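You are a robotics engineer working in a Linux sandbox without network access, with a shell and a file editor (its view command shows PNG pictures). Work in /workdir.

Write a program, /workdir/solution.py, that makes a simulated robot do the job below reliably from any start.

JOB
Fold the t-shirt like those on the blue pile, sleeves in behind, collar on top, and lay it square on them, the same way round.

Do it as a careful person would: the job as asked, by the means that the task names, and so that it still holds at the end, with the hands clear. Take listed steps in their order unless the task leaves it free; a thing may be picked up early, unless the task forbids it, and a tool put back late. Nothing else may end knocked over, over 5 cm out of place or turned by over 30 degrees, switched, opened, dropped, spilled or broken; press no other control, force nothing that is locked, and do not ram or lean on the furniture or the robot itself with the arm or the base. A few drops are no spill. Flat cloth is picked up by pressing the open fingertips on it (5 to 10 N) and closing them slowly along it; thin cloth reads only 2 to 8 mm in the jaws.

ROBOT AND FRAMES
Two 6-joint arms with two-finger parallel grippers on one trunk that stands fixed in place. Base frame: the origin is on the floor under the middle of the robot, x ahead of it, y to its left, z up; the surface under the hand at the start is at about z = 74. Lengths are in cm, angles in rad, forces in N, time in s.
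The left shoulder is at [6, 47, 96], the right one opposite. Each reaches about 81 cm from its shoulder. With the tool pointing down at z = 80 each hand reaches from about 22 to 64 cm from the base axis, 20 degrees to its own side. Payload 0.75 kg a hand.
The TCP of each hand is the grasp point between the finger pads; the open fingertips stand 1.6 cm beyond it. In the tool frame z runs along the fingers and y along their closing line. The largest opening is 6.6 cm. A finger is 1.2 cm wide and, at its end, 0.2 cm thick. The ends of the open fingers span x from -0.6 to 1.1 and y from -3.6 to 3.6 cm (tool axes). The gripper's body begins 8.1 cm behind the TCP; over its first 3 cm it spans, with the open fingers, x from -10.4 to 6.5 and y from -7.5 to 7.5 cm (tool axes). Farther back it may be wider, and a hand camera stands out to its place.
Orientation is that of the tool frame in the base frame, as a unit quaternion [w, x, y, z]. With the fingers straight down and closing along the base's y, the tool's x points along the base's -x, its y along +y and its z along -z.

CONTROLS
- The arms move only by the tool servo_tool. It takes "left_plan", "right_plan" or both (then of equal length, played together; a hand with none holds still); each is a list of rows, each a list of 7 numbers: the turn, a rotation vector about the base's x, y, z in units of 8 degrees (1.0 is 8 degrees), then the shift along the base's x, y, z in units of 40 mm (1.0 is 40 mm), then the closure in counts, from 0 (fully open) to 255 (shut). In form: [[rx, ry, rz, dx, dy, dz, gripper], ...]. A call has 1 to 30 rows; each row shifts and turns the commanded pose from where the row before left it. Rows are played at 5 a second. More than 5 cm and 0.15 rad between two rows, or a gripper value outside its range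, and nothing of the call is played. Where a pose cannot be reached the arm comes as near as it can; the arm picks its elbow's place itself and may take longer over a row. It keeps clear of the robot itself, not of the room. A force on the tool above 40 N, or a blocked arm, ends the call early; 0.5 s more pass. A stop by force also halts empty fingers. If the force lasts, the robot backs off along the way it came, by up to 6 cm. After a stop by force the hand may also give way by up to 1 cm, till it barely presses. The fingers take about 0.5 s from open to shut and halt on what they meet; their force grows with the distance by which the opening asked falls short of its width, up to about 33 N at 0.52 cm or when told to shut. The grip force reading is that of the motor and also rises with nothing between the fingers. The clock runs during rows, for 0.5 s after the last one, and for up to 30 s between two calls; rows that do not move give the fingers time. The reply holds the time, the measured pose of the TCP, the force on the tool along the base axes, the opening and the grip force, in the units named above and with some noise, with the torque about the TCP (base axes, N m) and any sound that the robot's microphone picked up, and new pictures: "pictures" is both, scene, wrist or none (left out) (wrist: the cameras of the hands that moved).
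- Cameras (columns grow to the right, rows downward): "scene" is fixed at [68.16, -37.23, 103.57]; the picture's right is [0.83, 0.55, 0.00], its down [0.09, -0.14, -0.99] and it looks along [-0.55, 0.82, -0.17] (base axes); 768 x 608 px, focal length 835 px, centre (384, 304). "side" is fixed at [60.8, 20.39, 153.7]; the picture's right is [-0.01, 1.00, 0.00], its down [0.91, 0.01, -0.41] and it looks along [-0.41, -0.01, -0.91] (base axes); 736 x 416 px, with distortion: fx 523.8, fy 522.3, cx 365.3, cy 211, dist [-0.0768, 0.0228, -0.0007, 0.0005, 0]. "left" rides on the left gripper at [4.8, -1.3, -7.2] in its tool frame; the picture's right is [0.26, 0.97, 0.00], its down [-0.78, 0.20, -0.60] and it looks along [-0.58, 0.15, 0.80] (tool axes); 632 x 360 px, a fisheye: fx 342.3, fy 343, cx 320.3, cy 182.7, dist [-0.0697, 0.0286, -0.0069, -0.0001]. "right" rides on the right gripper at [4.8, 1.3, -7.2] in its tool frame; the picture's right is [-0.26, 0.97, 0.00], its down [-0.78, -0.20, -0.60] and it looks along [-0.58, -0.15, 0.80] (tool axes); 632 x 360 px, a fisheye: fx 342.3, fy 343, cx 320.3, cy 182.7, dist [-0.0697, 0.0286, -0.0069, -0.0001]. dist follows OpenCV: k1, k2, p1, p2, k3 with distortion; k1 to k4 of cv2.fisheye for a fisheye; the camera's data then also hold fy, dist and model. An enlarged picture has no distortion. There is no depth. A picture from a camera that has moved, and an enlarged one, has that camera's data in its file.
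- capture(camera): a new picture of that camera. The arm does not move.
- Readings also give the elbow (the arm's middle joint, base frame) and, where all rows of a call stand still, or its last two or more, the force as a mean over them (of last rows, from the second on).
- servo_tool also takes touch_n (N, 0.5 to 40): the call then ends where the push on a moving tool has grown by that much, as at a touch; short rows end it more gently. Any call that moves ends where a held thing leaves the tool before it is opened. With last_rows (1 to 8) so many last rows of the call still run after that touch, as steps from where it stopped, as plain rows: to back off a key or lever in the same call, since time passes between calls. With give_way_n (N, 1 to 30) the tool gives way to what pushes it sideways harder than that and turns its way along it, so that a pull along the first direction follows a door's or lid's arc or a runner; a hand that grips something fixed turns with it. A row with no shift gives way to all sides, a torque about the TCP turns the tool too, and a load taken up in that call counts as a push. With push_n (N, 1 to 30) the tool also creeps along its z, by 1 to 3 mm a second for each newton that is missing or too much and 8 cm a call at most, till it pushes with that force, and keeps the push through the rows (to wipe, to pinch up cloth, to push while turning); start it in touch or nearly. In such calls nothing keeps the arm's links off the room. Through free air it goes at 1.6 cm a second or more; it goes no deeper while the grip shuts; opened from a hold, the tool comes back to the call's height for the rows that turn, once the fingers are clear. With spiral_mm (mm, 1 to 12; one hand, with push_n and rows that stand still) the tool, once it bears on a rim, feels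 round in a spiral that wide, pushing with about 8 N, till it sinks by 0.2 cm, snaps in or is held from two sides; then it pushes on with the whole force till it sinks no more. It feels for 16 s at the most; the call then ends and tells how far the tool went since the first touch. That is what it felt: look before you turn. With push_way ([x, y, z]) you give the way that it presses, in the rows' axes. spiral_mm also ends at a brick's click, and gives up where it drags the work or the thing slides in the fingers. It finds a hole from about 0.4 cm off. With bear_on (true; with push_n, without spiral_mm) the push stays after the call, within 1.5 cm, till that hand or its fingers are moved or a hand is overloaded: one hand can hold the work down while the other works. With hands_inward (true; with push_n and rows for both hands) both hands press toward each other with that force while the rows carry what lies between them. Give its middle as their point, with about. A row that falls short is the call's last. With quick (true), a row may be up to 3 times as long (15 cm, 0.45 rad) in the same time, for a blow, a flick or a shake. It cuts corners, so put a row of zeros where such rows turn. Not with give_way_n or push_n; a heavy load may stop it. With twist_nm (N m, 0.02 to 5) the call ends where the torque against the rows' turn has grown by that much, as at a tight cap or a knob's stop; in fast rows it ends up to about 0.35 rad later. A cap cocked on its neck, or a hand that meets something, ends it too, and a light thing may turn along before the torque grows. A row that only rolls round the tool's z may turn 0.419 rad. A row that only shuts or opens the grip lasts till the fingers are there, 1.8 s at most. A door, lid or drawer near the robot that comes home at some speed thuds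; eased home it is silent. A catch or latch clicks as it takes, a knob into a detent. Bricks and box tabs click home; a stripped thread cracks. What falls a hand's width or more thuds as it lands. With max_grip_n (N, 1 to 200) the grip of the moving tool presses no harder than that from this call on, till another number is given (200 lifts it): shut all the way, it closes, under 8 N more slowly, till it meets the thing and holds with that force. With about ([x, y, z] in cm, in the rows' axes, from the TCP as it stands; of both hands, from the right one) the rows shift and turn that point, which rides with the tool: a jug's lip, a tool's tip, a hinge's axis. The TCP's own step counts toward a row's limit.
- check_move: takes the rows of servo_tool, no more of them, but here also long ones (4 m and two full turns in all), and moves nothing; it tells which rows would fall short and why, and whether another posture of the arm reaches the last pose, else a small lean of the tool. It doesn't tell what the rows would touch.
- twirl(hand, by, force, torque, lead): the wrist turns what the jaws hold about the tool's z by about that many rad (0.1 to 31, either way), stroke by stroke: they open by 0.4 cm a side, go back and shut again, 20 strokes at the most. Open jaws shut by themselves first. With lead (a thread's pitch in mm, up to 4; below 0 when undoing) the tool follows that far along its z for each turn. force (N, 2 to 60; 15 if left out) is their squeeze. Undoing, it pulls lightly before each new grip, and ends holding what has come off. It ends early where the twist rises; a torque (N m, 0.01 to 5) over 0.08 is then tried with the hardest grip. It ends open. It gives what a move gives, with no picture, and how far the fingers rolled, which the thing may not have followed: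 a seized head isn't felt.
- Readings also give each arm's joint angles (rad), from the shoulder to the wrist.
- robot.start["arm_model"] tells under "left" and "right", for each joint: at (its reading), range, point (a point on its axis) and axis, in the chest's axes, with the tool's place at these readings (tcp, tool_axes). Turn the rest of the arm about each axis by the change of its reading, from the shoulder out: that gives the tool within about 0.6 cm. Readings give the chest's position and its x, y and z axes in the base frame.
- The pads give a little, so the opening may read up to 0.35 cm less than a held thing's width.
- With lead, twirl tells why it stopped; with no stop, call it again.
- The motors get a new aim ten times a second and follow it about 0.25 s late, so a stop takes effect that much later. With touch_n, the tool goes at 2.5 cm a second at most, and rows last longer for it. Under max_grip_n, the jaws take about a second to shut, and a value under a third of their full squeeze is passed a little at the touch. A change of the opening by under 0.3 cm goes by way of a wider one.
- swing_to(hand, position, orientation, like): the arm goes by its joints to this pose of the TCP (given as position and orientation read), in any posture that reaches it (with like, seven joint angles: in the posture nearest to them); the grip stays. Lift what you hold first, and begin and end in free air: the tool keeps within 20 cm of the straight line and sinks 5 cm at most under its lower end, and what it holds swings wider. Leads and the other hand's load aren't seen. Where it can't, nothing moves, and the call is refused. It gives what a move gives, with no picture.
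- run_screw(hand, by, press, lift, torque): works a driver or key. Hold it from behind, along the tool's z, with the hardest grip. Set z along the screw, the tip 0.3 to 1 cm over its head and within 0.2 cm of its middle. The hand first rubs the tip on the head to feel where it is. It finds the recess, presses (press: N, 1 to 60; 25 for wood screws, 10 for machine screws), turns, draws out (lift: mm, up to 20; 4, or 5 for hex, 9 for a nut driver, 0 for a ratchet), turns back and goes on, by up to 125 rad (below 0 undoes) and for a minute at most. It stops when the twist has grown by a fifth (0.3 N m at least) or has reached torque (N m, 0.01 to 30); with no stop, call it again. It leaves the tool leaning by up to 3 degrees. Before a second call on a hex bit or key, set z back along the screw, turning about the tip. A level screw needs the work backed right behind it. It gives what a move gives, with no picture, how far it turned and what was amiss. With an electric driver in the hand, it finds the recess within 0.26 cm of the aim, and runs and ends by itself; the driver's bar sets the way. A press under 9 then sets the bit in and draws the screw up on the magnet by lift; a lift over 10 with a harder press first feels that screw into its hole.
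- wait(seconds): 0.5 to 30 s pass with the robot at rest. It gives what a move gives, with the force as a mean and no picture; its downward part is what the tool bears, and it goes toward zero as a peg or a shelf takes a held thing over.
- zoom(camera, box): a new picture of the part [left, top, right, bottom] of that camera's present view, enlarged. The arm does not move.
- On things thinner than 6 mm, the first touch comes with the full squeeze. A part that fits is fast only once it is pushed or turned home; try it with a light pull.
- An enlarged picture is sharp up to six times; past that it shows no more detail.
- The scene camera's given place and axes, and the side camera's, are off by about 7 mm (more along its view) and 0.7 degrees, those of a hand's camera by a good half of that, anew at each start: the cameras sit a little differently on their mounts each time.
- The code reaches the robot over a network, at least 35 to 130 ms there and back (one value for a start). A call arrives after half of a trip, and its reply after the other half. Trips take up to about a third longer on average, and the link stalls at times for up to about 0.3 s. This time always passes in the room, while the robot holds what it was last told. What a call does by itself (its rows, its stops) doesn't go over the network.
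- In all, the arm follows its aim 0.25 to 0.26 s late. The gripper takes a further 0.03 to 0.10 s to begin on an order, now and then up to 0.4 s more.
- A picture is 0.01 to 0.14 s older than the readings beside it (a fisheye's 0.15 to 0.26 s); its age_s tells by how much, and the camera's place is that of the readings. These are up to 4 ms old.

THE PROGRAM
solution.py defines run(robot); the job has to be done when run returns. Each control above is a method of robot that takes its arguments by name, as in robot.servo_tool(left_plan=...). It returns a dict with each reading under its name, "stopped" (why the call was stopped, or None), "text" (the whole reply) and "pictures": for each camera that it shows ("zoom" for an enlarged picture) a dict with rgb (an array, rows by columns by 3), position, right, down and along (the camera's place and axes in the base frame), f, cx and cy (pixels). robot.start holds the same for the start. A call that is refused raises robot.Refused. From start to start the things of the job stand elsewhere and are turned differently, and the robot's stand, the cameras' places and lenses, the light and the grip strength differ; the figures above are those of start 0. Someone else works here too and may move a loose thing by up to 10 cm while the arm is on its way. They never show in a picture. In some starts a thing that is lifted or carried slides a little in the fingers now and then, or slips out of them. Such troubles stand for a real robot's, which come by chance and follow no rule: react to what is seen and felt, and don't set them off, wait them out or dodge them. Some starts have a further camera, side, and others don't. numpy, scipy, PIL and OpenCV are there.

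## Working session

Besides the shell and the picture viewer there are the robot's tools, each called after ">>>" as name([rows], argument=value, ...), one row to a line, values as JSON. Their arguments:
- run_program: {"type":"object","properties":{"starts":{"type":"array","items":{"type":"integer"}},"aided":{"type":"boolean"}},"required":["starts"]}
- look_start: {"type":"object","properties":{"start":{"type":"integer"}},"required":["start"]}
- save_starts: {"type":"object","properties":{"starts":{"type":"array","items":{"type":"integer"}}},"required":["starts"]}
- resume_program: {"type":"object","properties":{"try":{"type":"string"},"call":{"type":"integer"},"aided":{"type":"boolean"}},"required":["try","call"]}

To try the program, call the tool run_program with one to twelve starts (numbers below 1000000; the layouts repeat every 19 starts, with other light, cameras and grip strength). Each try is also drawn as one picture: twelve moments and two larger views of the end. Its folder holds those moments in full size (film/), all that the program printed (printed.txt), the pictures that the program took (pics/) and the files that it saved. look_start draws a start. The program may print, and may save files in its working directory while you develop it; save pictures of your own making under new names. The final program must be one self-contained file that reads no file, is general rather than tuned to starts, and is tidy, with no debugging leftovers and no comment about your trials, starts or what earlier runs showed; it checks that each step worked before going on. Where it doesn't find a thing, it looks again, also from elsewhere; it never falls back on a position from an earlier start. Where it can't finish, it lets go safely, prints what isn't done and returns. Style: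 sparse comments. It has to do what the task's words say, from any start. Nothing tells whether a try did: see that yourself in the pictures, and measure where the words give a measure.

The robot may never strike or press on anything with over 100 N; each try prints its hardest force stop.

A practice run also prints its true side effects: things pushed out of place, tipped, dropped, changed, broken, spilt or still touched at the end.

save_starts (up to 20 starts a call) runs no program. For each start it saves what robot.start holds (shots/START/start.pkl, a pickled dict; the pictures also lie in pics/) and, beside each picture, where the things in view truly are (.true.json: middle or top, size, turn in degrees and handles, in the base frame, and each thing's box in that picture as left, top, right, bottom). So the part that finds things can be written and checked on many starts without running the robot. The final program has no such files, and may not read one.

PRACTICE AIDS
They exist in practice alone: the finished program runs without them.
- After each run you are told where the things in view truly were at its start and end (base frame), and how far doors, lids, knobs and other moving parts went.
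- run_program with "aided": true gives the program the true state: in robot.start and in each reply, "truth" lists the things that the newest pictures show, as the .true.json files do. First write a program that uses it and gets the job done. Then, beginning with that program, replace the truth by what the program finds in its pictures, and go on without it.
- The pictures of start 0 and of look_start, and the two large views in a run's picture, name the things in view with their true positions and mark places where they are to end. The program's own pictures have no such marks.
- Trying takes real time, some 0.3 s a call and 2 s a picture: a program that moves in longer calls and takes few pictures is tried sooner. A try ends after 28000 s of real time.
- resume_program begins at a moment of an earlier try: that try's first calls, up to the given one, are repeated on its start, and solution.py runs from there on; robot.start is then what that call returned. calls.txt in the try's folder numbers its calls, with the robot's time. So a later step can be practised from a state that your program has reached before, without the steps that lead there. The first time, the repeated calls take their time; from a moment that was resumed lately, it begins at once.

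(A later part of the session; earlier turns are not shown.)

```bash
cd /workdir && cat src/a_core.py src/b_eye.py
```

```text
"""Fold the t-shirt and lay it on the blue pile.

Points on the table are complex numbers x + iy in cm; angles are in degrees.
A pose is [x, y, z of the fingertips, yaw, lean x, lean y, opening].
"""
import contextlib
import itertools

import cv2
import numpy as np
from scipy import ndimage
from scipy.spatial.transform import Rotation as Rot

HANDS = ("left", "right")
OTHER = {"left": "right", "right": "left"}
TABLE = 74.0
OPEN = 6.6
TIP = 1.6
DOWN = Rot.from_matrix(np.diag([-1.0, 1.0, -1.0]))
UP = np.array([0.0, 0.0, 1.0])


class Trouble(Exception):
    pass


def way(angle):
    return np.exp(1j * np.radians(angle))


def angle(c):
    return np.degrees(np.angle(c))


def unit(c):
    return c / abs(c)


def dot(a, b):
    return (a * np.conj(b)).real


def flat(p):
    return complex(p[0], p[1])


def patch(low, high):
    return np.add.outer(np.linspace(low.real, high.real, 7), 1j * np.linspace(low.imag, high.imag, 7)).ravel()


def raised(at, height):
    return np.stack([at.real, at.imag, np.full(at.shape, TABLE + height)], -1)


def pose(at, height, yaw, lean=0j, opening=0.0):
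    return np.array([at.real, at.imag, TABLE + height, yaw, lean.real, lean.imag, opening])


def shifted(q, by=0j, up=0.0, opening=None):
    q = q + [by.real, by.imag, up, 0, 0, 0, 0]
    if opening is not None:
        q[6] = opening
    return q


def attitude(q):
    lean = Rot.from_rotvec(np.stack([q[..., 5], -q[..., 4], 0 * q[..., 4]], -1), degrees=True)
    return lean * Rot.from_rotvec(q[..., 3:4] * UP, degrees=True) * DOWN


def pose_of(tip, turn, yaw_near, opening):
    z = turn.apply(UP)
    lean = unit(flat(z) + 1e-9) * np.degrees(np.arccos(np.clip(-z[2], -1, 1)))
    q = pose(flat(tip), tip[2] - TABLE, yaw_near, lean, opening)
    q[3] -= (attitude(q).inv() * turn).as_rotvec(degrees=True)[2]
    return q


class Arm:
    """Geometry of one arm, and the fitted difference between its readings and its true pose."""

    SPREAD = np.repeat([2.5, 0.3, 0.25, 0.4, 0.35], [6, 6, 3, 3, 3])
    BODY = np.array([(-10.4, 0, -9.7), (6.5, 0, -9.7), (0, 7.5, -9.7), (0, -7.5, -9.7)])

    def __init__(self, start, hand):
        model = start["arm_model"][hand]
        points = np.array(model["point"])
        self.shoulder = points[1] + start["chest position"]
        self.foot = flat(self.shoulder)
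        self.upper = np.linalg.norm(points[3] - points[1])
        self.fore = np.linalg.norm(points[5] - points[3])
        self.hand = np.linalg.norm(model["tcp"] - points[5]) + TIP
        self.errors = np.zeros(len(self.SPREAD))

    def links(self, q):
        tool = attitude(q).as_matrix()
        wrist = q[:3] - self.hand * tool[:, 2]
        d = wrist - self.shoulder
        span = np.linalg.norm(d)
        bend = (self.upper ** 2 + span ** 2 - self.fore ** 2) / (2 * self.upper * span)
        stoop = np.arctan2(abs(flat(d)), d[2]) - np.arccos(min(bend, 1.0))
        out = unit(flat(d)) * np.sin(stoop)
        elbow = self.shoulder + self.upper * np.array([out.real, out.imag, np.cos(stoop)])
        fore = (wrist - elbow) / np.linalg.norm(wrist - elbow)
        across = np.array([-d[1], d[0], 0]) / abs(flat(d))
        hinge = np.cross(fore, tool[:, 2])
        axes = np.array([UP, across, across, fore, hinge / np.linalg.norm(hinge), tool[:, 2]])
        return elbow, wrist, axes, tool

    def balls(self, q):
        """Centres and radii that cover the forearm and the gripper."""
        elbow, wrist, _, tool = self.links(q)
        gripper = q[:3] + np.array([(0, 0, -4), (0, 0, -11), (0, 0, -17), (-9, 0, -14)]) @ tool.T
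        return zip(np.vstack([np.linspace(elbow, wrist, 8), gripper]), [6] * 9 + [9, 7, 6])

    def reaches(self, q):
        elbow, wrist, axes, tool = self.links(q)
        return (np.linalg.norm(wrist - self.shoulder) < self.upper + self.fore - 0.9 - (q[2] - TABLE) / 50
                and elbow[2] > self.shoulder[2] + 5.2
                and -0.5 < axes[3] @ axes[5] < 0.975
                and axes[4] @ axes[1] > 0.2
                and axes[4] @ tool[:, 1] > -0.985
                and max(q[2], TABLE) + (self.BODY @ tool[2]).min() > TABLE + 1.2)

    def leaning(self, at, height, yaw, opening=0.0, toward=None, least=0.0, most=100.0, bias=0j):
        """The most upright command that brings the fingertips to the point."""
        toward = unit(at - self.foot) if toward is None else toward
        yaw = np.clip(yaw, *(angle(at - self.foot) + np.array([-161, 161])))
        for lean in np.arange(least, most, 3.0):
            q = pose(at, height, yaw, bias + toward * lean, opening)
            if self.reaches(q) and self.reaches(self.aimed(q)):
                return self.aimed(q)
        raise Trouble("a place that is needed lies out of reach")

    def eased(self, q):
        """The command, leaning further out if it has to."""
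        out = unit(flat(q) - self.foot)
        more = (q + [0, 0, 0, 0, lean * out.real, lean * out.imag, 0] for lean in range(0, 40, 2))
        return next(filter(self.reaches, more), q)

    def level(self, at, height, yaw, opening, least=0.0):
        """Like leaning, with both fingertips at one height and room to press; the yaw yields as far as it must."""
        outward = angle(at - self.foot)
        for most in (32, 47):
            for turn in np.linspace(yaw, outward + 160 * round((yaw - outward) / 200), 12):
                with contextlib.suppress(Trouble):
                    toward = way(turn) * np.sign(dot(way(turn), at - self.foot))
                    return shifted(self.leaning(at, height - 1.5, turn, opening, toward, least, most), up=1.5)
        raise Trouble("a place that is needed lies out of reach")

    def error_basis(self, q):
        """Maps the error terms to a turn (degrees) about the fingertips and a shift (cm)."""
        elbow, wrist, axes, tool = self.links(q)
        pivots = np.array([self.shoulder, self.shoulder, elbow, wrist, wrist, wrist])
        basis = np.zeros((6, len(self.SPREAD)))
        basis[:3, :6] = basis[:3, 6:12] = axes.T
        basis[3:, 6:12] = np.radians(np.cross(axes, q[:3] - pivots)).T
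        basis[3:, 12:15] = np.eye(3)
        basis[:3, 15:18] = basis[3:, 18:] = tool
        return basis

    def aimed(self, q):
        """What to ask for so that the fingers truly get to q."""
        error = self.error_basis(q)[:, :15] @ self.errors[:15]
        return pose_of(q[:3] - error[3:], Rot.from_rotvec(-error[:3], degrees=True) * attitude(q), q[3], q[6])


class Rig:
    """Moves the hands through absolute poses."""

    def __init__(self, robot):
        self.robot = robot
        self.reply = robot.start
        self.arm = {h: Arm(robot.start, h) for h in HANDS}
        self.goal = {h: np.zeros(7) for h in HANDS}
        self.goal = {h: self.read(h) for h in HANDS}
        for q in self.goal.values():
            q[3:6] *= np.abs(q[3:6]).max() > 3

    def read(self, hand):
        w, *xyz = self.reply[hand + "_orientation"]
        turn = Rot.from_quat([*xyz, w])
        tip = self.reply[hand + "_position"] + turn.apply(TIP * UP)
        return pose_of(tip, turn, self.goal[hand][3], self.reply[hand + "_opening"])

    def force(self, hand):
        return np.array(self.reply.get(hand + "_mean force") or self.reply[hand + "_contact_force"])

    @staticmethod
    def rows(track):
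        turns = attitude(track)
        return np.c_[(turns[1:] * turns[:-1].inv()).as_rotvec(degrees=True) / 8,
                     np.diff(track[:, :3] - turns.apply(TIP * UP), axis=0) / 4,
                     np.clip(255 * (1 - track[1:, 6] / OPEN), 0, 255)]

    def tracks(self, paths, step, twist, least, pause):
        tracks = {h: self.goal[h][None] for h in paths}
        for stops in zip(*(np.atleast_2d(p) for p in paths.values())):
            count = least
            while True:
                legs = {h: np.linspace(tracks[h][-1], q, count + 1) for h, q in zip(paths, stops)}
                rows = np.vstack([self.rows(leg) for leg in legs.values()])
                excess = max(np.linalg.norm(rows[:, :3], axis=1).max() * 8 / twist,
                             np.linalg.norm(rows[:, 3:6], axis=1).max() * 4 / step)
                if excess <= 1:
                    break
                count = max(count + 1, int(count * excess))
            tracks = {h: np.vstack([tracks[h], legs[h][1:]]) for h in paths}
        return {h: np.vstack([t] + [t[-1]] * pause) for h, t in tracks.items()}

    def move(self, paths, step=4.5, least=1, pause=0, **options):
        """Plays the paths together; False if the robot ended the move early."""
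        if step > 5:
            options["quick"] = True
        tracks = self.tracks(paths, step, 18 if step > 5 else 8.4, least, pause)
        for first in range(0, len(next(iter(tracks.values()))) - 1, 30):
            parts = {h: t[first:first + 31] for h, t in tracks.items()}
            self.reply = self.robot.servo_tool(**{h + "_plan": self.rows(t).tolist() for h, t in parts.items()},
                                               **options)
            if self.reply["stopped"] or "out of reach" in self.reply["text"]:
                for h, t in parts.items():
                    self.resume_from(h, t)
                return False
            self.goal.update({h: t[-1] for h, t in parts.items()})
        return True

    def resume_from(self, hand, track):
        fine = np.vstack([np.linspace(a, b, 8) for a, b in zip(track, track[1:])])
        now = self.read(hand)
        gap = np.linalg.norm(fine[:, :3] - now[:3], axis=1) + 15 * (attitude(fine) * attitude(now).inv()).magnitude()
        self.goal[hand] = fine[gap.argmin()]
        if gap.min() > 1.8:
            self.goal[hand][:6] = self.read(hand)[:6]

    def go(self, paths, **options):
        """Like move, but goes on past a row that fell short, and gives up at a stop."""
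        paths = {h: np.atleast_2d(p) for h, p in paths.items()}
        while all(map(len, paths.values())) and not self.move(paths, **options):
            if self.reply["stopped"]:
                raise Trouble("a move was stopped: " + self.reply["stopped"])
            passed = sum(np.linalg.norm(p[:, :3] - self.goal[h][:3], axis=1) for h, p in paths.items()).argmin()
            paths = {h: p[passed + 1:] for h, p in paths.items()}


class Grid:
    """A top view of the table."""

    def __init__(self, low=8 - 76j, high=90 + 66j, scale=5):
        self.low, self.scale = low, scale
        self.cells = np.add.outer(np.arange(low.real, high.real, 1 / scale), 1j * np.arange(low.imag, high.imag, 1 / scale))

    def place(self, pixels):
        pixels = np.reshape(pixels, (-1, 2))
        return self.low + (pixels[:, 1] + 1j * pixels[:, 0]) / self.scale

    def value(self, image, at):
        at = (np.asarray(at) - self.low) * self.scale
        return image[np.clip(np.rint(at.real).astype(int), 0, image.shape[0] - 1),
                     np.clip(np.rint(at.imag).astype(int), 0, image.shape[1] - 1)]


GRID = Grid()


def disc(size):
    return cv2.getStructuringElement(cv2.MORPH_ELLIPSE, (size, size))


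class View:
    """One picture of a hand's fisheye camera, taken with open fingers."""

    FINGERS = ([(-20, 238), (205, 138), (236, 165), (212, 370), (-20, 370)],
               [(422, 84), (660, 108), (660, 370), (508, 370), (422, 135)])

    def __init__(self, picture, hand, arms, poses):
        self.picture, self.hand, self.arm = picture, hand, arms[hand]
        self.pose, self.tip = poses[hand], poses[hand][:3]
        self.basis = self.arm.error_basis(poses[hand])
        self.own_error = np.zeros(6)
        self.settle()
        self.clear = np.ones(picture["rgb"].shape[:2], np.uint8)
        for finger in self.FINGERS:
            finger = np.array(finger)
            if hand == "left":
                finger[:, 0] = 2 * picture["cx"] - finger[:, 0]
            cv2.fillPoly(self.clear, [finger], 0)
            cv2.polylines(self.clear, [finger], True, 0, 19)
        for centre, radius in arms[OTHER[hand]].balls(poses[OTHER[hand]]):
            u, v = self.pixels(centre)
            size = picture["f"] * radius / np.linalg.norm(centre - self.place)
            cv2.circle(self.clear, (int(u), int(v)), int(1.15 * size) + 9, 0, -1)

    def settle(self):
        error = self.basis @ self.arm.errors + self.own_error
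        turn = Rot.from_rotvec(error[:3], degrees=True)
        self.axes = turn.apply([self.picture[k] for k in ("right", "down", "along")])
        self.place = self.tip + turn.apply(self.picture["position"] - self.tip) + error[3:]

    def bent(self, theta):
        k, t2 = self.picture["dist"].tolist(), theta * theta
        return theta * (1 + t2 * (k[0] + t2 * (k[1] + t2 * (k[2] + t2 * k[3]))))

    def pixels(self, points):
        p = self.picture
        x, y, z = np.moveaxis(((points - self.place) @ self.axes.T).astype(np.float32), -1, 0)
        r = np.sqrt(x * x + y * y) + 1e-6
        theta = np.arctan2(r, z)
        gain = self.bent(theta) / r
        return np.where(theta < 1.1, p["f"] * x * gain + p["cx"] - 0.5, -5000), p["fy"] * y * gain + p["cy"] - 0.5

    def from_above(self, height):
        """The picture laid on the level plane at that height, and where it is of use."""
        u, v = self.pixels(raised(GRID.cells, height))
        u, v = u.astype(np.float32), v.astype(np.float32)
        steep = np.abs(GRID.cells - flat(self.place)) < 1.6 * (self.place[2] - TABLE - height)
        return (cv2.remap(self.picture["rgb"], u, v, cv2.INTER_CUBIC, borderMode=cv2.BORDER_REPLICATE),
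                (cv2.remap(self.clear, u, v, cv2.INTER_NEAREST) > 0) & steep)

    def moved(self, arms, poses):
        """The view that this camera would have with the hands in those poses."""
        turn = attitude(poses[self.hand]) * attitude(self.pose).inv()
        axes = {k: turn.apply(self.picture[k]) for k in ("right", "down", "along")}
        place = poses[self.hand][:3] + turn.apply(self.picture["position"] - self.tip)
        return View({**self.picture, **axes, "position": place}, self.hand, arms, poses)

    def worth(self, at, height):
        """How well each point is seen: 0 if hidden, and most from straight above."""
        u, v = (np.float32(p)[None] for p in self.pixels(raised(at, height)))
        slant = np.abs(at - flat(self.place)) / (self.place[2] - TABLE - height)
        return cv2.remap(self.clear, u, v, cv2.INTER_NEAREST)[0] * np.maximum(1.5 - slant, 0)

    def rays(self, at, height):
        return (raised(at, height) - self.place) @ self.axes.T

    def hits(self, rays, height):
        """Where the rays meet the plane, their slope, and how that changes with the view's six errors."""
        d = rays @ self.axes
        slope = d[:, :2] / d[:, 2:]
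        points = self.place + d / d[:, 2:] * (TABLE + height - self.place[2])[:, None]
        motion = np.concatenate([np.radians(np.cross(np.eye(3), (points - self.tip)[:, None])),
                                 np.broadcast_to(np.eye(3), (len(d), 3, 3))], 1)
        change = motion[:, :, :2] - motion[:, :, 2:] * slope[:, None]
        return points[:, :2], slope, change.transpose(0, 2, 1)


def blueness(rgb):
    rgb = cv2.GaussianBlur(rgb.astype(np.float32), (0, 0), 0.8)
    return (rgb[..., 2] - rgb[..., 0]) / (rgb[..., 2] + rgb[..., 0] + 8)


BLUE = 0.14


def texture(rgb, seen):
    grey = np.log(rgb.astype(np.float32).mean(-1) + 5)
    both = np.dstack([grey, blueness(rgb)]) * seen[..., None]
    weight = seen.astype(np.float32)

    def smooth(sigma):
        return cv2.GaussianBlur(both, (0, 0), sigma) / (cv2.GaussianBlur(weight, (0, 0), sigma)[..., None] + 1e-4)

    return (smooth(0.8) - smooth(5)) * weight[..., None]


def near_cloth(rgb, seen, margin):
    cloth = cv2.morphologyEx(((blueness(rgb) > BLUE) & seen).astype(np.uint8), cv2.MORPH_OPEN, disc(5))
    return cv2.dilate(cloth, np.ones((13, 13))) & cv2.erode(seen.astype(np.uint8), np.ones((margin, margin)), borderValue=0)


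def rough_matches(views):
    """Pairs of views with the table points that look alike in both, however far off the views are."""
    sift = cv2.SIFT_create(400, contrastThreshold=0.012)
    found = []
    for view in views:
        rgb, seen = view.from_above(0.4)
        keys, marks = sift.detectAndCompute(np.ascontiguousarray(rgb[..., 0]), near_cloth(rgb, seen, 9))
        found.append((GRID.place([k.pt for k in keys]), way(np.array([k.angle for k in keys])), marks))
    for (i, (a, turn_a, marks_a)), (j, (b, turn_b, marks_b)) in itertools.combinations(enumerate(found), 2):
        if min(len(a), len(b)) < 5:
            continue
        cost = (marks_a ** 2).sum(1)[:, None] + (marks_b ** 2).sum(1) - 2 * marks_a @ marks_b.T
        cost[(np.abs(a[:, None] - b) > 18) | (dot(turn_a[:, None], turn_b) < 0.85)] = 3e5
        two = np.partition(cost, 1, axis=1)
        good = (two[:, 0] < 0.6 * two[:, 1]) & (two[:, 0] < 9e4)
        a, b = a[good], b[cost.argmin(1)[good]]
        agree = (np.abs((a - b)[:, None] - (a - b)) < 0.5 + 0.25 * np.abs(a[:, None] - a)).sum(1)
        good = (agree >= 5) & (agree > 0.6 * len(a))
        if good.sum() >= 4:
            yield i, j, a[good], b[good]


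def fine_matches(views, half=11, search=9):
    found = []
    for view in views:
        rgb, seen = view.from_above(0.4)
        image, usable = texture(rgb, seen), near_cloth(rgb, seen, 2 * half + 3)
        edge = half + search + 1
        usable[:edge] = usable[-edge:] = usable[:, :edge] = usable[:, -edge:] = 0
        corners = cv2.goodFeaturesToTrack(image[..., 0] - image[..., 1], 70, 0.004, 12, mask=usable, blockSize=9)
        found.append((image, usable, [] if corners is None else corners.reshape(-1, 2).astype(int)))
    for (i, (first, _, corners)), (j, (second, usable, _)) in itertools.combinations(enumerate(found), 2):
        pairs = []
        for u, v in corners:
            if not usable[v, u]:
                continue
            wide = half + search
            score = cv2.matchTemplate(second[v - wide:v + wide + 1, u - wide:u + wide + 1],
                                      first[v - half:v + half + 1, u - half:u + half + 1], cv2.TM_CCOEFF_NORMED)
            _, best, _, (x, y) = cv2.minMaxLoc(score)
            if best < 0.75 or min(x, y) == 0 or max(x, y) == 2 * search:
                continue
            s = score[y - 1:y + 2, x - 1:x + 2]
            mixed = (s[0, 2] + s[2, 0] - s[0, 0] - s[2, 2]) / 4
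            curve = np.array([[2 * best - s[1, 0] - s[1, 2], mixed], [mixed, 2 * best - s[0, 1] - s[2, 1]]])
            if np.linalg.eigvalsh(curve)[0] > 0.015:
                peak = np.linalg.solve(curve, [(s[1, 2] - s[1, 0]) / 2, (s[2, 1] - s[0, 1]) / 2])
                pairs.append([(u, v), peak + (u + x - search, v + y - search)])
        if len(pairs) >= 3:
            pairs = np.array(pairs)
            yield i, j, GRID.place(pairs[:, 0]), GRID.place(pairs[:, 1])


def adjust(views, matches, heights, fit_arms):
    """Robust least squares on the arms' and the views' errors, so that matched rays meet."""
    count = len(Arm.SPREAD)
    spread = np.r_[Arm.SPREAD, Arm.SPREAD, np.tile(np.repeat([0.25, 0.12], 3), len(views))]
    x = np.concatenate([next(v.arm.errors for v in views if v.hand == h) if fit_arms else np.zeros(count) for h in HANDS]
                       + [v.own_error for v in views])
    lifts = []
    for n, view in enumerate(views):
        lift = np.zeros((6, len(x)))
        lift[:, 2 * count + 6 * n:][:, :6] = np.eye(6)
        lift[:, count * HANDS.index(view.hand):][:, :count] = view.basis * fit_arms
        lifts.append(lift)
    pairs = [(i, j, views[i].rays(a, 0.4), views[j].rays(b, 0.4), *heights((a + b) / 2)) for i, j, a, b in matches]
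    miss = np.array([np.inf])
    for noise in (3, 1.5, 0.7, 0.35, 0.2, 0.12, 0.1, 0.1):
        normal, slope, misses = np.diag(spread ** -2.0), x / spread ** 2, []
        for i, j, rays_a, rays_b, height, doubt in pairs:
            (a, slant_a, move_a), (b, slant_b, move_b) = views[i].hits(rays_a, height), views[j].hits(rays_b, height)
            parallax = (slant_a - slant_b) * doubt[:, None]
            weight = np.linalg.inv(noise ** 2 * np.eye(2) + parallax[:, :, None] * parallax[:, None])
            size = np.einsum("ni,nij,nj->n", a - b, weight, a - b)
            weight /= (1 + size / 2)[:, None, None]
            move, lift = np.concatenate([move_a, -move_b], 2), np.vstack([lifts[i], lifts[j]])
            weighted = (weight @ move).reshape(-1, 12)
            normal += lift.T @ (weighted.T @ move.reshape(-1, 12)) @ lift
            slope += lift.T @ (weighted.T @ (a - b).ravel())
            misses.append(np.sqrt(size) * noise)
        x = x - np.linalg.solve(normal, slope)
        for n, view in enumerate(views):
            if fit_arms:
                view.arm.errors = x[count * HANDS.index(view.hand):][:count]
            view.own_error = x[2 * count + 6 * n:][:6]
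            view.settle()
        miss = np.concatenate(misses + [[np.inf]])
    return int((miss < 0.2).sum())


class Map:
    """The views merged into one top view."""

    def __init__(self, views, height=0.5):
        total, weights = 0, 1e-20
        for view in views:
            rgb, seen = view.from_above(height)
            slant = np.abs(GRID.cells - flat(view.place)) / (view.place[2] - TABLE)
            inside = np.minimum(cv2.distanceTransform(seen.astype(np.uint8), cv2.DIST_L2, 3) / 12, 1)
            weight = (inside ** 3 / (1 + slant ** 2) ** 10).astype(np.float32)
            total, weights = total + rgb * weight[..., None], weights + weight
        self.rgb = total / weights[..., None]
        self.seen = weights > 1e-15
        self.blue = cv2.morphologyEx((blueness(self.rgb) > BLUE).astype(np.uint8), cv2.MORPH_OPEN, disc(3))

    def blobs(self):
        labels, _ = ndimage.label(ndimage.binary_fill_holes(self.blue))
        areas = np.bincount(labels.ravel())[1:] / GRID.scale ** 2
        return [labels == n + 1 for n in np.argsort(-areas) if areas[n] > 300]


def calibrate(views):
    def anywhere(at):
        return np.full(len(at), 0.4), np.full(len(at), 1.5)

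    adjust(views, rough_matches(views), anywhere, True)
    top = Map(views)
    blobs = top.blobs()
    if not blobs:
        return 0
    shirt = cv2.dilate(blobs[0].astype(np.uint8), disc(15))
    printed = cv2.dilate((blobs[0] & (top.blue == 0)).astype(np.uint8), disc(9))

    def heights(at):
        return np.full(len(at), 0.35), np.where(GRID.value(printed, at), 0.2, np.where(GRID.value(shirt, at), 1.0, 30))

    return adjust(views, fine_matches(views), heights, True)
```

```bash
cd /workdir && cat src/c_shape.py src/d_hands.py
```

```text
class Garment:
    """A blue patch with a print. Its own coordinates run from the emblem toward the collar (real) and leftward."""

    PRINT, SEARCH = (Grid(-reach * (1 + 1j), reach * (1 + 1j)).cells for reach in (11, 30))

    def __init__(self, top, blob, guess=None):
        self.top, self.cells = top, GRID.cells[blob]
        inner = cv2.erode(blob.astype(np.uint8), disc(11)) > 0
        tint, light = blueness(top.rgb), top.rgb[..., 0]
        pale = np.clip(1 - tint / np.median(tint[blob]), 0, 1) * inner * (light > 1.2 * np.median(light[blob]))
        self.plain = inner & (cv2.dilate((pale > 0.4).astype(np.uint8), disc(9)) == 0)
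        self.emblem, self.up = self.match_print(pale, *guess) if guess else self.read_print(pale > 0.4)
        self.origin = self.emblem
        self.print = GRID.value(pale, self.at(self.PRINT))

    @staticmethod
    def read_print(ink):
        """The emblem is the largest mark, and a line of words runs below it."""
        labels = ndimage.label(cv2.dilate(ink.astype(np.uint8), disc(5)))[0] * ink
        if labels.max() < 2:
            raise Trouble("the print of a shirt is not to be seen")
        largest = labels == np.bincount(labels[ink]).argmax()
        emblem = GRID.cells[largest].mean()
        words = GRID.cells[ink & ~largest & (np.abs(GRID.cells - emblem) < 14)]
        if len(words) < 25 or largest.sum() < 150:
            raise Trouble("the print of a shirt is not to be seen")
        up = 1j * np.sqrt(unit(((words - words.mean()) ** 2).sum()))
        return emblem, up * np.sign(dot(up, emblem - words.mean()))

    def match_print(self, pale, pattern, emblem, up):
        """Finds a known print near the place and the direction that are expected."""
        pattern = np.float32((pattern - pattern.mean()) / (pattern.var() * pattern.size))
        found = []
        for turned in up * way(np.arange(-36, 37, 1.5)):
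            score = cv2.matchTemplate(np.float32(GRID.value(pale, emblem + self.SEARCH * turned)), pattern, cv2.TM_CCORR)
            peak = np.unravel_index(score.argmax(), score.shape)
            found.append((score[peak], emblem + (self.SEARCH[peak] - self.PRINT[0, 0]) * turned, turned))
        score, emblem, up = np.mean(sorted(found, key=lambda f: f[0])[-2:], 0)
        self.score = score.real
        if score.real < 0.4:
            raise Trouble("the print of a shirt is not to be seen")
        return emblem, unit(up)

    def at(self, own):
        return self.origin + own * self.up

    def own(self, at):
        return (at - self.origin) / self.up

    def rim(self, start, toward):
        """The last cloth on a line, in own coordinates."""
        p = (self.own(self.cells) - start) / toward
        return start + toward * p.real[np.abs(p.imag) < 0.4].max(initial=-99)

    def extent(self, toward):
        return np.quantile(dot(self.own(self.cells), toward), 0.9995)

    def collar(self, side):
        """The point where the collar meets the shoulder."""
        own = self.own(self.cells)
        own = own[np.abs(dot(own, side) - 8.5) < 5]
        if own.real.max(initial=0) < 15:
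            raise Trouble("the collar is not to be seen")
        return own[dot(own, 1 + 0.1 * side).argsort()[-12:]].mean()

    def shoulder(self, side, out):
        """The shoulder's edge, that far to the side of the collar."""
        return self.rim(1j * self.collar(side).imag + out * side, 1)

    def creases(self):
        grey = cv2.GaussianBlur(np.log(self.top.rgb.mean(-1) + 5), (0, 0), 1.2)
        labels, _ = ndimage.label((np.hypot(*np.gradient(grey)) > 0.035) & self.plain, np.ones((3, 3)))
        return self.own(GRID.cells[(labels > 0) & (np.bincount(labels.ravel()) >= 30)[labels]])

    def flap_tip(self, side):
        """The innermost corner of a sleeve that lies over the chest, or None."""
        edges = self.creases()
        edges = edges[(np.abs(edges.real - 3) < 9) & (np.abs(dot(edges, side) - 8) < 8)]
        if len(edges) < 100:
            return None
        return edges[dot(edges, side) < np.quantile(dot(edges, side), 0.03) + 3.8].mean()

    def squared(self):
        """Puts the origin in the middle of the outline."""
        stations = np.linspace(-self.extent(-1) + 4, self.extent(1) - 8, 15)
        left, right = (np.median([self.rim(a, side).imag for a in stations]) for side in (1j, -1j))
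        self.length, self.width = self.extent(1) + self.extent(-1), left - right
        self.origin = self.at(complex(self.extent(1) - self.length / 2, (left + right) / 2))
        return self

    def halved(self):
        """For a shirt folded across: lays the axis through the collar, and notes how the fold runs to it."""
        neck = self.at((self.collar(1j) + self.collar(-1j)) / 2)
        self.up = unit(neck - self.emblem)
        fold = np.array([self.rim(1j * left, -1) for left in range(-14, 15, 2)])
        self.skew, self.below = np.median(angle((fold[7:] - fold[:-7]) / 1j)), -np.median(fold.real)
        self.up *= way(self.skew / 2)
        self.origin = neck - abs(neck - self.emblem) * self.up
        return self


class Eye:
    """Looks at the table with the hand cameras. A stand is (bearing, distance, height, roll, lean) from the shoulder."""

    TOUR = [((-38, 42, 30, 0, 0), (45, 42, 30, 0, 0)),
            ((-22, 52, 26, -75, 10), (32, 52, 26, 75, 10)),
            ((-20, 58, 32, -150, 30), (42, 58, 32, 150, 30)),
            ((-42, 50, 28, 75, 10), (52, 40, 28, -60, 15))]
    SURVEY = [((-45, 48, 44, 150, 25), (25, 32, 44, -150, 20)),
              ((-35, 28, 44, 150, 25), (45, 48, 44, -150, 25)),
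              ((-10, 52, 44, 140, 30), (25, 58, 44, -150, 40)),
              ((-30, 58, 44, 140, 40), (-5, 46, 44, -150, 30))]
    GLANCES = (range(-18, 19, 6), range(26, 60, 4), (34, 44), (-150, -100, 100, 150), (22, 38))

    def __init__(self, rig):
        self.rig = rig
        self.views, self.latest = [], {}

    def stand(self, hand, bearing, distance, height, roll, lean):
        return pose(self.rig.arm[hand].foot + distance * way(bearing), height, bearing + roll, lean * way(bearing), OPEN)

    def shoot(self, goals):
        if not self.rig.move(goals, step=8, pause=2):
            self.rig.move({h: self.rig.goal[h] for h in goals}, pause=2)
        poses = {h: self.rig.read(h) for h in HANDS}
        for h in goals:
            self.latest[h] = View(self.rig.robot.capture(camera=h)["pictures"][h], h, self.rig.arm, poses)
        return [self.latest[h] for h in goals]

    def visit(self, stands, aside):
        change = np.array([4, -3, 0, 0, 0]) * aside
        return [v for pair in stands for v in self.shoot({h: self.stand(h, *(s + change)) for h, s in zip(HANDS, pair)})]

    def learn(self):
        """Fits the errors of the arms to views of the shirt from many sides."""
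        for aside in range(3):
            close, self.views = self.visit(self.TOUR, aside), self.visit(self.SURVEY, aside)
            if calibrate(close + self.views) > 60:
                return
        raise Trouble("no shirt is to be seen")

    def glance(self, hand, places, height):
        """One hand takes as few pictures as show all the places."""
        arms, other = self.rig.arm, self.rig.read(OTHER[hand])
        bearing, balls = angle(places.mean() - arms[hand].foot), list(arms[OTHER[hand]].balls(other))
        stands = [self.stand(hand, bearing + turn, *rest) for turn, *rest in itertools.product(*self.GLANCES)]
        stands = [q for q in stands if abs(flat(q) - places.mean()) < 30 and arms[hand].reaches(q)
                  and all(np.linalg.norm(q[:3] + 8 * UP - centre) > radius + 16 for centre, radius in balls)]
        if not stands:
            raise Trouble("there is no room to look")
        worth = np.array([self.latest[hand].moved(arms, {hand: q, OTHER[hand]: other}).worth(places, height) for q in stands])
        self.views, best = [], np.zeros(len(places))
        while not self.views or len(self.views) < 3 and worth[:, best == 0].any():
            rolls = np.abs([q[3] - self.rig.goal[hand][3] for q in stands])
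            n = (np.maximum(worth, best).mean(1) - rolls / 6000).argmax()
            best = np.maximum(worth[n], best)
            self.views += self.shoot({hand: stands[n]})

    def find(self, read, hand=None, places=None, height=0.5):
        """Looks with one hand at the places, or with both at the table, and again from elsewhere if reading fails."""
        for aside in range(3):
            if hand:
                self.glance(hand, places + 0.4 * aside * (places - places.mean()), height)
            else:
                self.views = self.visit(self.SURVEY, aside)
            with contextlib.suppress(Trouble):
                return read()
        return read()

    def garment(self, low, high, within=True, guess=None):
        """The largest printed patch, whose edge rises from low to high."""
        top = Map(self.views, high)
        top.blue &= within
        foot = ndimage.binary_fill_holes(Map(self.views, low).blue) if high > low else True
        for blob in top.blobs():
            with contextlib.suppress(Trouble):
                return Garment(top, blob & foot, guess)
        raise Trouble("no shirt is to be seen")


class Hands:
    """Pinches cloth, carries it and lets it go."""

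    def __init__(self, rig):
        self.rig = rig

    def beside(self, hand, by=0j, up=0.0, opening=None):
        return self.rig.arm[hand].eased(shifted(self.rig.goal[hand], by, up, opening))

    def nudge(self, hands, by=0j, up=0.0, opening=None, **options):
        self.rig.move({h: self.beside(h, by, up, opening) for h in hands}, **options)

    def above(self, hand, q, height):
        at = flat(q) - min(height / 4, 4) * unit(flat(q) - self.rig.arm[hand].foot) * (q[0] > 33)
        return self.rig.arm[hand].leaning(at, height, q[3], q[6], least=0.7 * abs(flat(q[4:])))

    def approach(self, poses, gap):
        self.rig.go({h: self.above(h, q, 24) for h, q in poses.items()}, step=7)
        self.rig.go({h: [self.rig.arm[h].eased(shifted(q, up=up)) for up in (gap + 2, gap)] for h, q in poses.items()})

    def settle(self, poses):
        """Moves to the poses, allowing for how far the hands now trail their commands."""
        lag = {h: np.r_[self.rig.read(h)[:3] - self.rig.goal[h][:3], 0, 0, 0, 0] for h in poses}
        self.rig.move({h: q - lag[h] for h, q in poses.items()}, step=2)

    def press(self, poses, force):
        self.approach(poses, 3.5)
        idle = {h: self.rig.force(h)[2] for h in poses}
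        self.settle({h: shifted(q, up=-force / 14) for h, q in poses.items()})
        for _ in range(3):
            lack = {h: force - self.rig.force(h)[2] + idle[h] for h in poses}
            deeper = {h: shifted(self.rig.goal[h], up=-min(n / 9, 0.8)) for h, n in lack.items() if n > 0.3 * force + 0.5}
            if not deeper:
                break
            self.rig.move(deeper)

    def on_cloth(self, hand, at, yaw, opening, height=0.2, least=0.0):
        q = self.rig.arm[hand].level(at, height, yaw, opening, least)
        return shifted(q, up=0.9 * np.sin(np.radians(abs(flat(q[4:])))))

    def shut(self, hands):
        self.nudge(hands, up=-0.1, opening=0, least=5, pause=1)

    def held(self, hand):
        return self.rig.reply[hand + "_opening"]

    def pinch(self, poses, force, thickness, inward):
        """A hand that gets too little tries again, deeper and a step inward. Returns how far each has stepped."""
        self.press(poses, force)
        self.shut(poses)
        stepped = dict.fromkeys(poses, 0j)
        for _ in range(2):
            thin = [h for h in poses if self.held(h) < thickness]
            if thin:
                self.rig.move({h: [shifted(self.rig.goal[h], share * inward[h], up, min(poses[h][6] + 0.6, OPEN))
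                                   for share, up in ((0, 2), (1, 3), (1, -0.5))] for h in thin}, least=2)
                self.shut(thin)
                stepped.update({h: stepped[h] + inward[h] for h in thin})
        if min(map(self.held, poses)) < thickness / 2:
            raise Trouble("the fingers did not catch the shirt")
        return stepped

    def drag(self, hand, shift):
        """Draws the cloth along the table, yielding to the arm's side as far as it must. Returns the shift made."""
        arm, start = self.rig.arm[hand], self.rig.goal[hand]
        for made in shift + 1j * np.sign(arm.foot.imag) * np.arange(0, 15, 0.5):
            try:
                q = arm.leaning(flat(start) + made, 1.5, start[3], most=43)
            except Trouble:
                continue
            self.rig.go({hand: q}, step=3)
            self.check_hold([hand])
            return made
        return 0j

    def check_hold(self, hands):
        if min(map(self.held, hands)) < 0.05:
            raise Trouble("the shirt slipped out of a hand")

    def rise(self, hands, by=0j):
        self.rig.move({h: [self.beside(h, by, 4), self.above(h, shifted(self.rig.goal[h], by), 22)] for h in hands})

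    def let_go(self):
        """Lowers whatever is held, opens the fingers and lifts them clear."""
        busy = {h: q for h, q in self.rig.goal.items() if q[6] < 1 or q[2] < TABLE + 15}
        high = {h: self.rig.arm[h].leaning(flat(q), 12, q[3]) for h, q in busy.items() if q[2] > TABLE + 15}
        if high:
            self.rig.move(high, step=3)
        if busy:
            self.nudge(busy, up=1, opening=4, least=3)
            self.rise(busy)

    def bar(self, hold, middle, heading, height, tilt):
        """Both hands' commands for a station, which is drawn in a little if an arm falls short of it."""
        for _ in range(8):
            poses = []
            try:
                for hand, side in zip(HANDS, (0.5, -0.5)):
                    arm, at = self.rig.arm[hand], middle + side * hold.span * way(heading)
                    poses.append(arm.leaning(at, height + side * tilt, heading + hold.twist[hand], least=min(height / 2, 18),
                                             bias=hold.shy * (hand == "right") * way(heading)))
                return poses
            except Trouble:
                middle += unit(arm.foot - at) * np.sign(abs(arm.foot - at) - 30)
        raise Trouble("a place that is needed lies out of reach")

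    def carry(self, hold, stations, **options):
        """Both hands go through the stations as if joined by a bar.

        A station is the bar's middle, its heading from right to left, its height and by how much the left end is higher.
        """
        path = []
        for station in np.array(stations, complex):
            count = int(np.linalg.norm(np.abs(station - hold.station) * [1, 0.3, 1, 1]) / 12) + 2
            path += [self.bar(hold, s[0], *s[1:].real) for s in np.linspace(hold.station, station, count)[1:]]
            hold.station = station
        self.rig.go(dict(zip(HANDS, zip(*path))), **options)
        self.check_hold(HANDS)


class Hold:
    """How the hands stand to each other while they hold the shirt taut. The right one leans back from the left by shy."""

    def __init__(self, rig, span, shy=0.0):
        left, right = (flat(rig.read(h)) for h in HANDS)
        heading = 90 + angle((left - right) / 1j)
        self.span, self.shy = span, shy
        self.station = np.array([(left + right) / 2, heading, 0.5, 0])
        self.twist = {h: rig.goal[h][3] - heading for h in HANDS}
```

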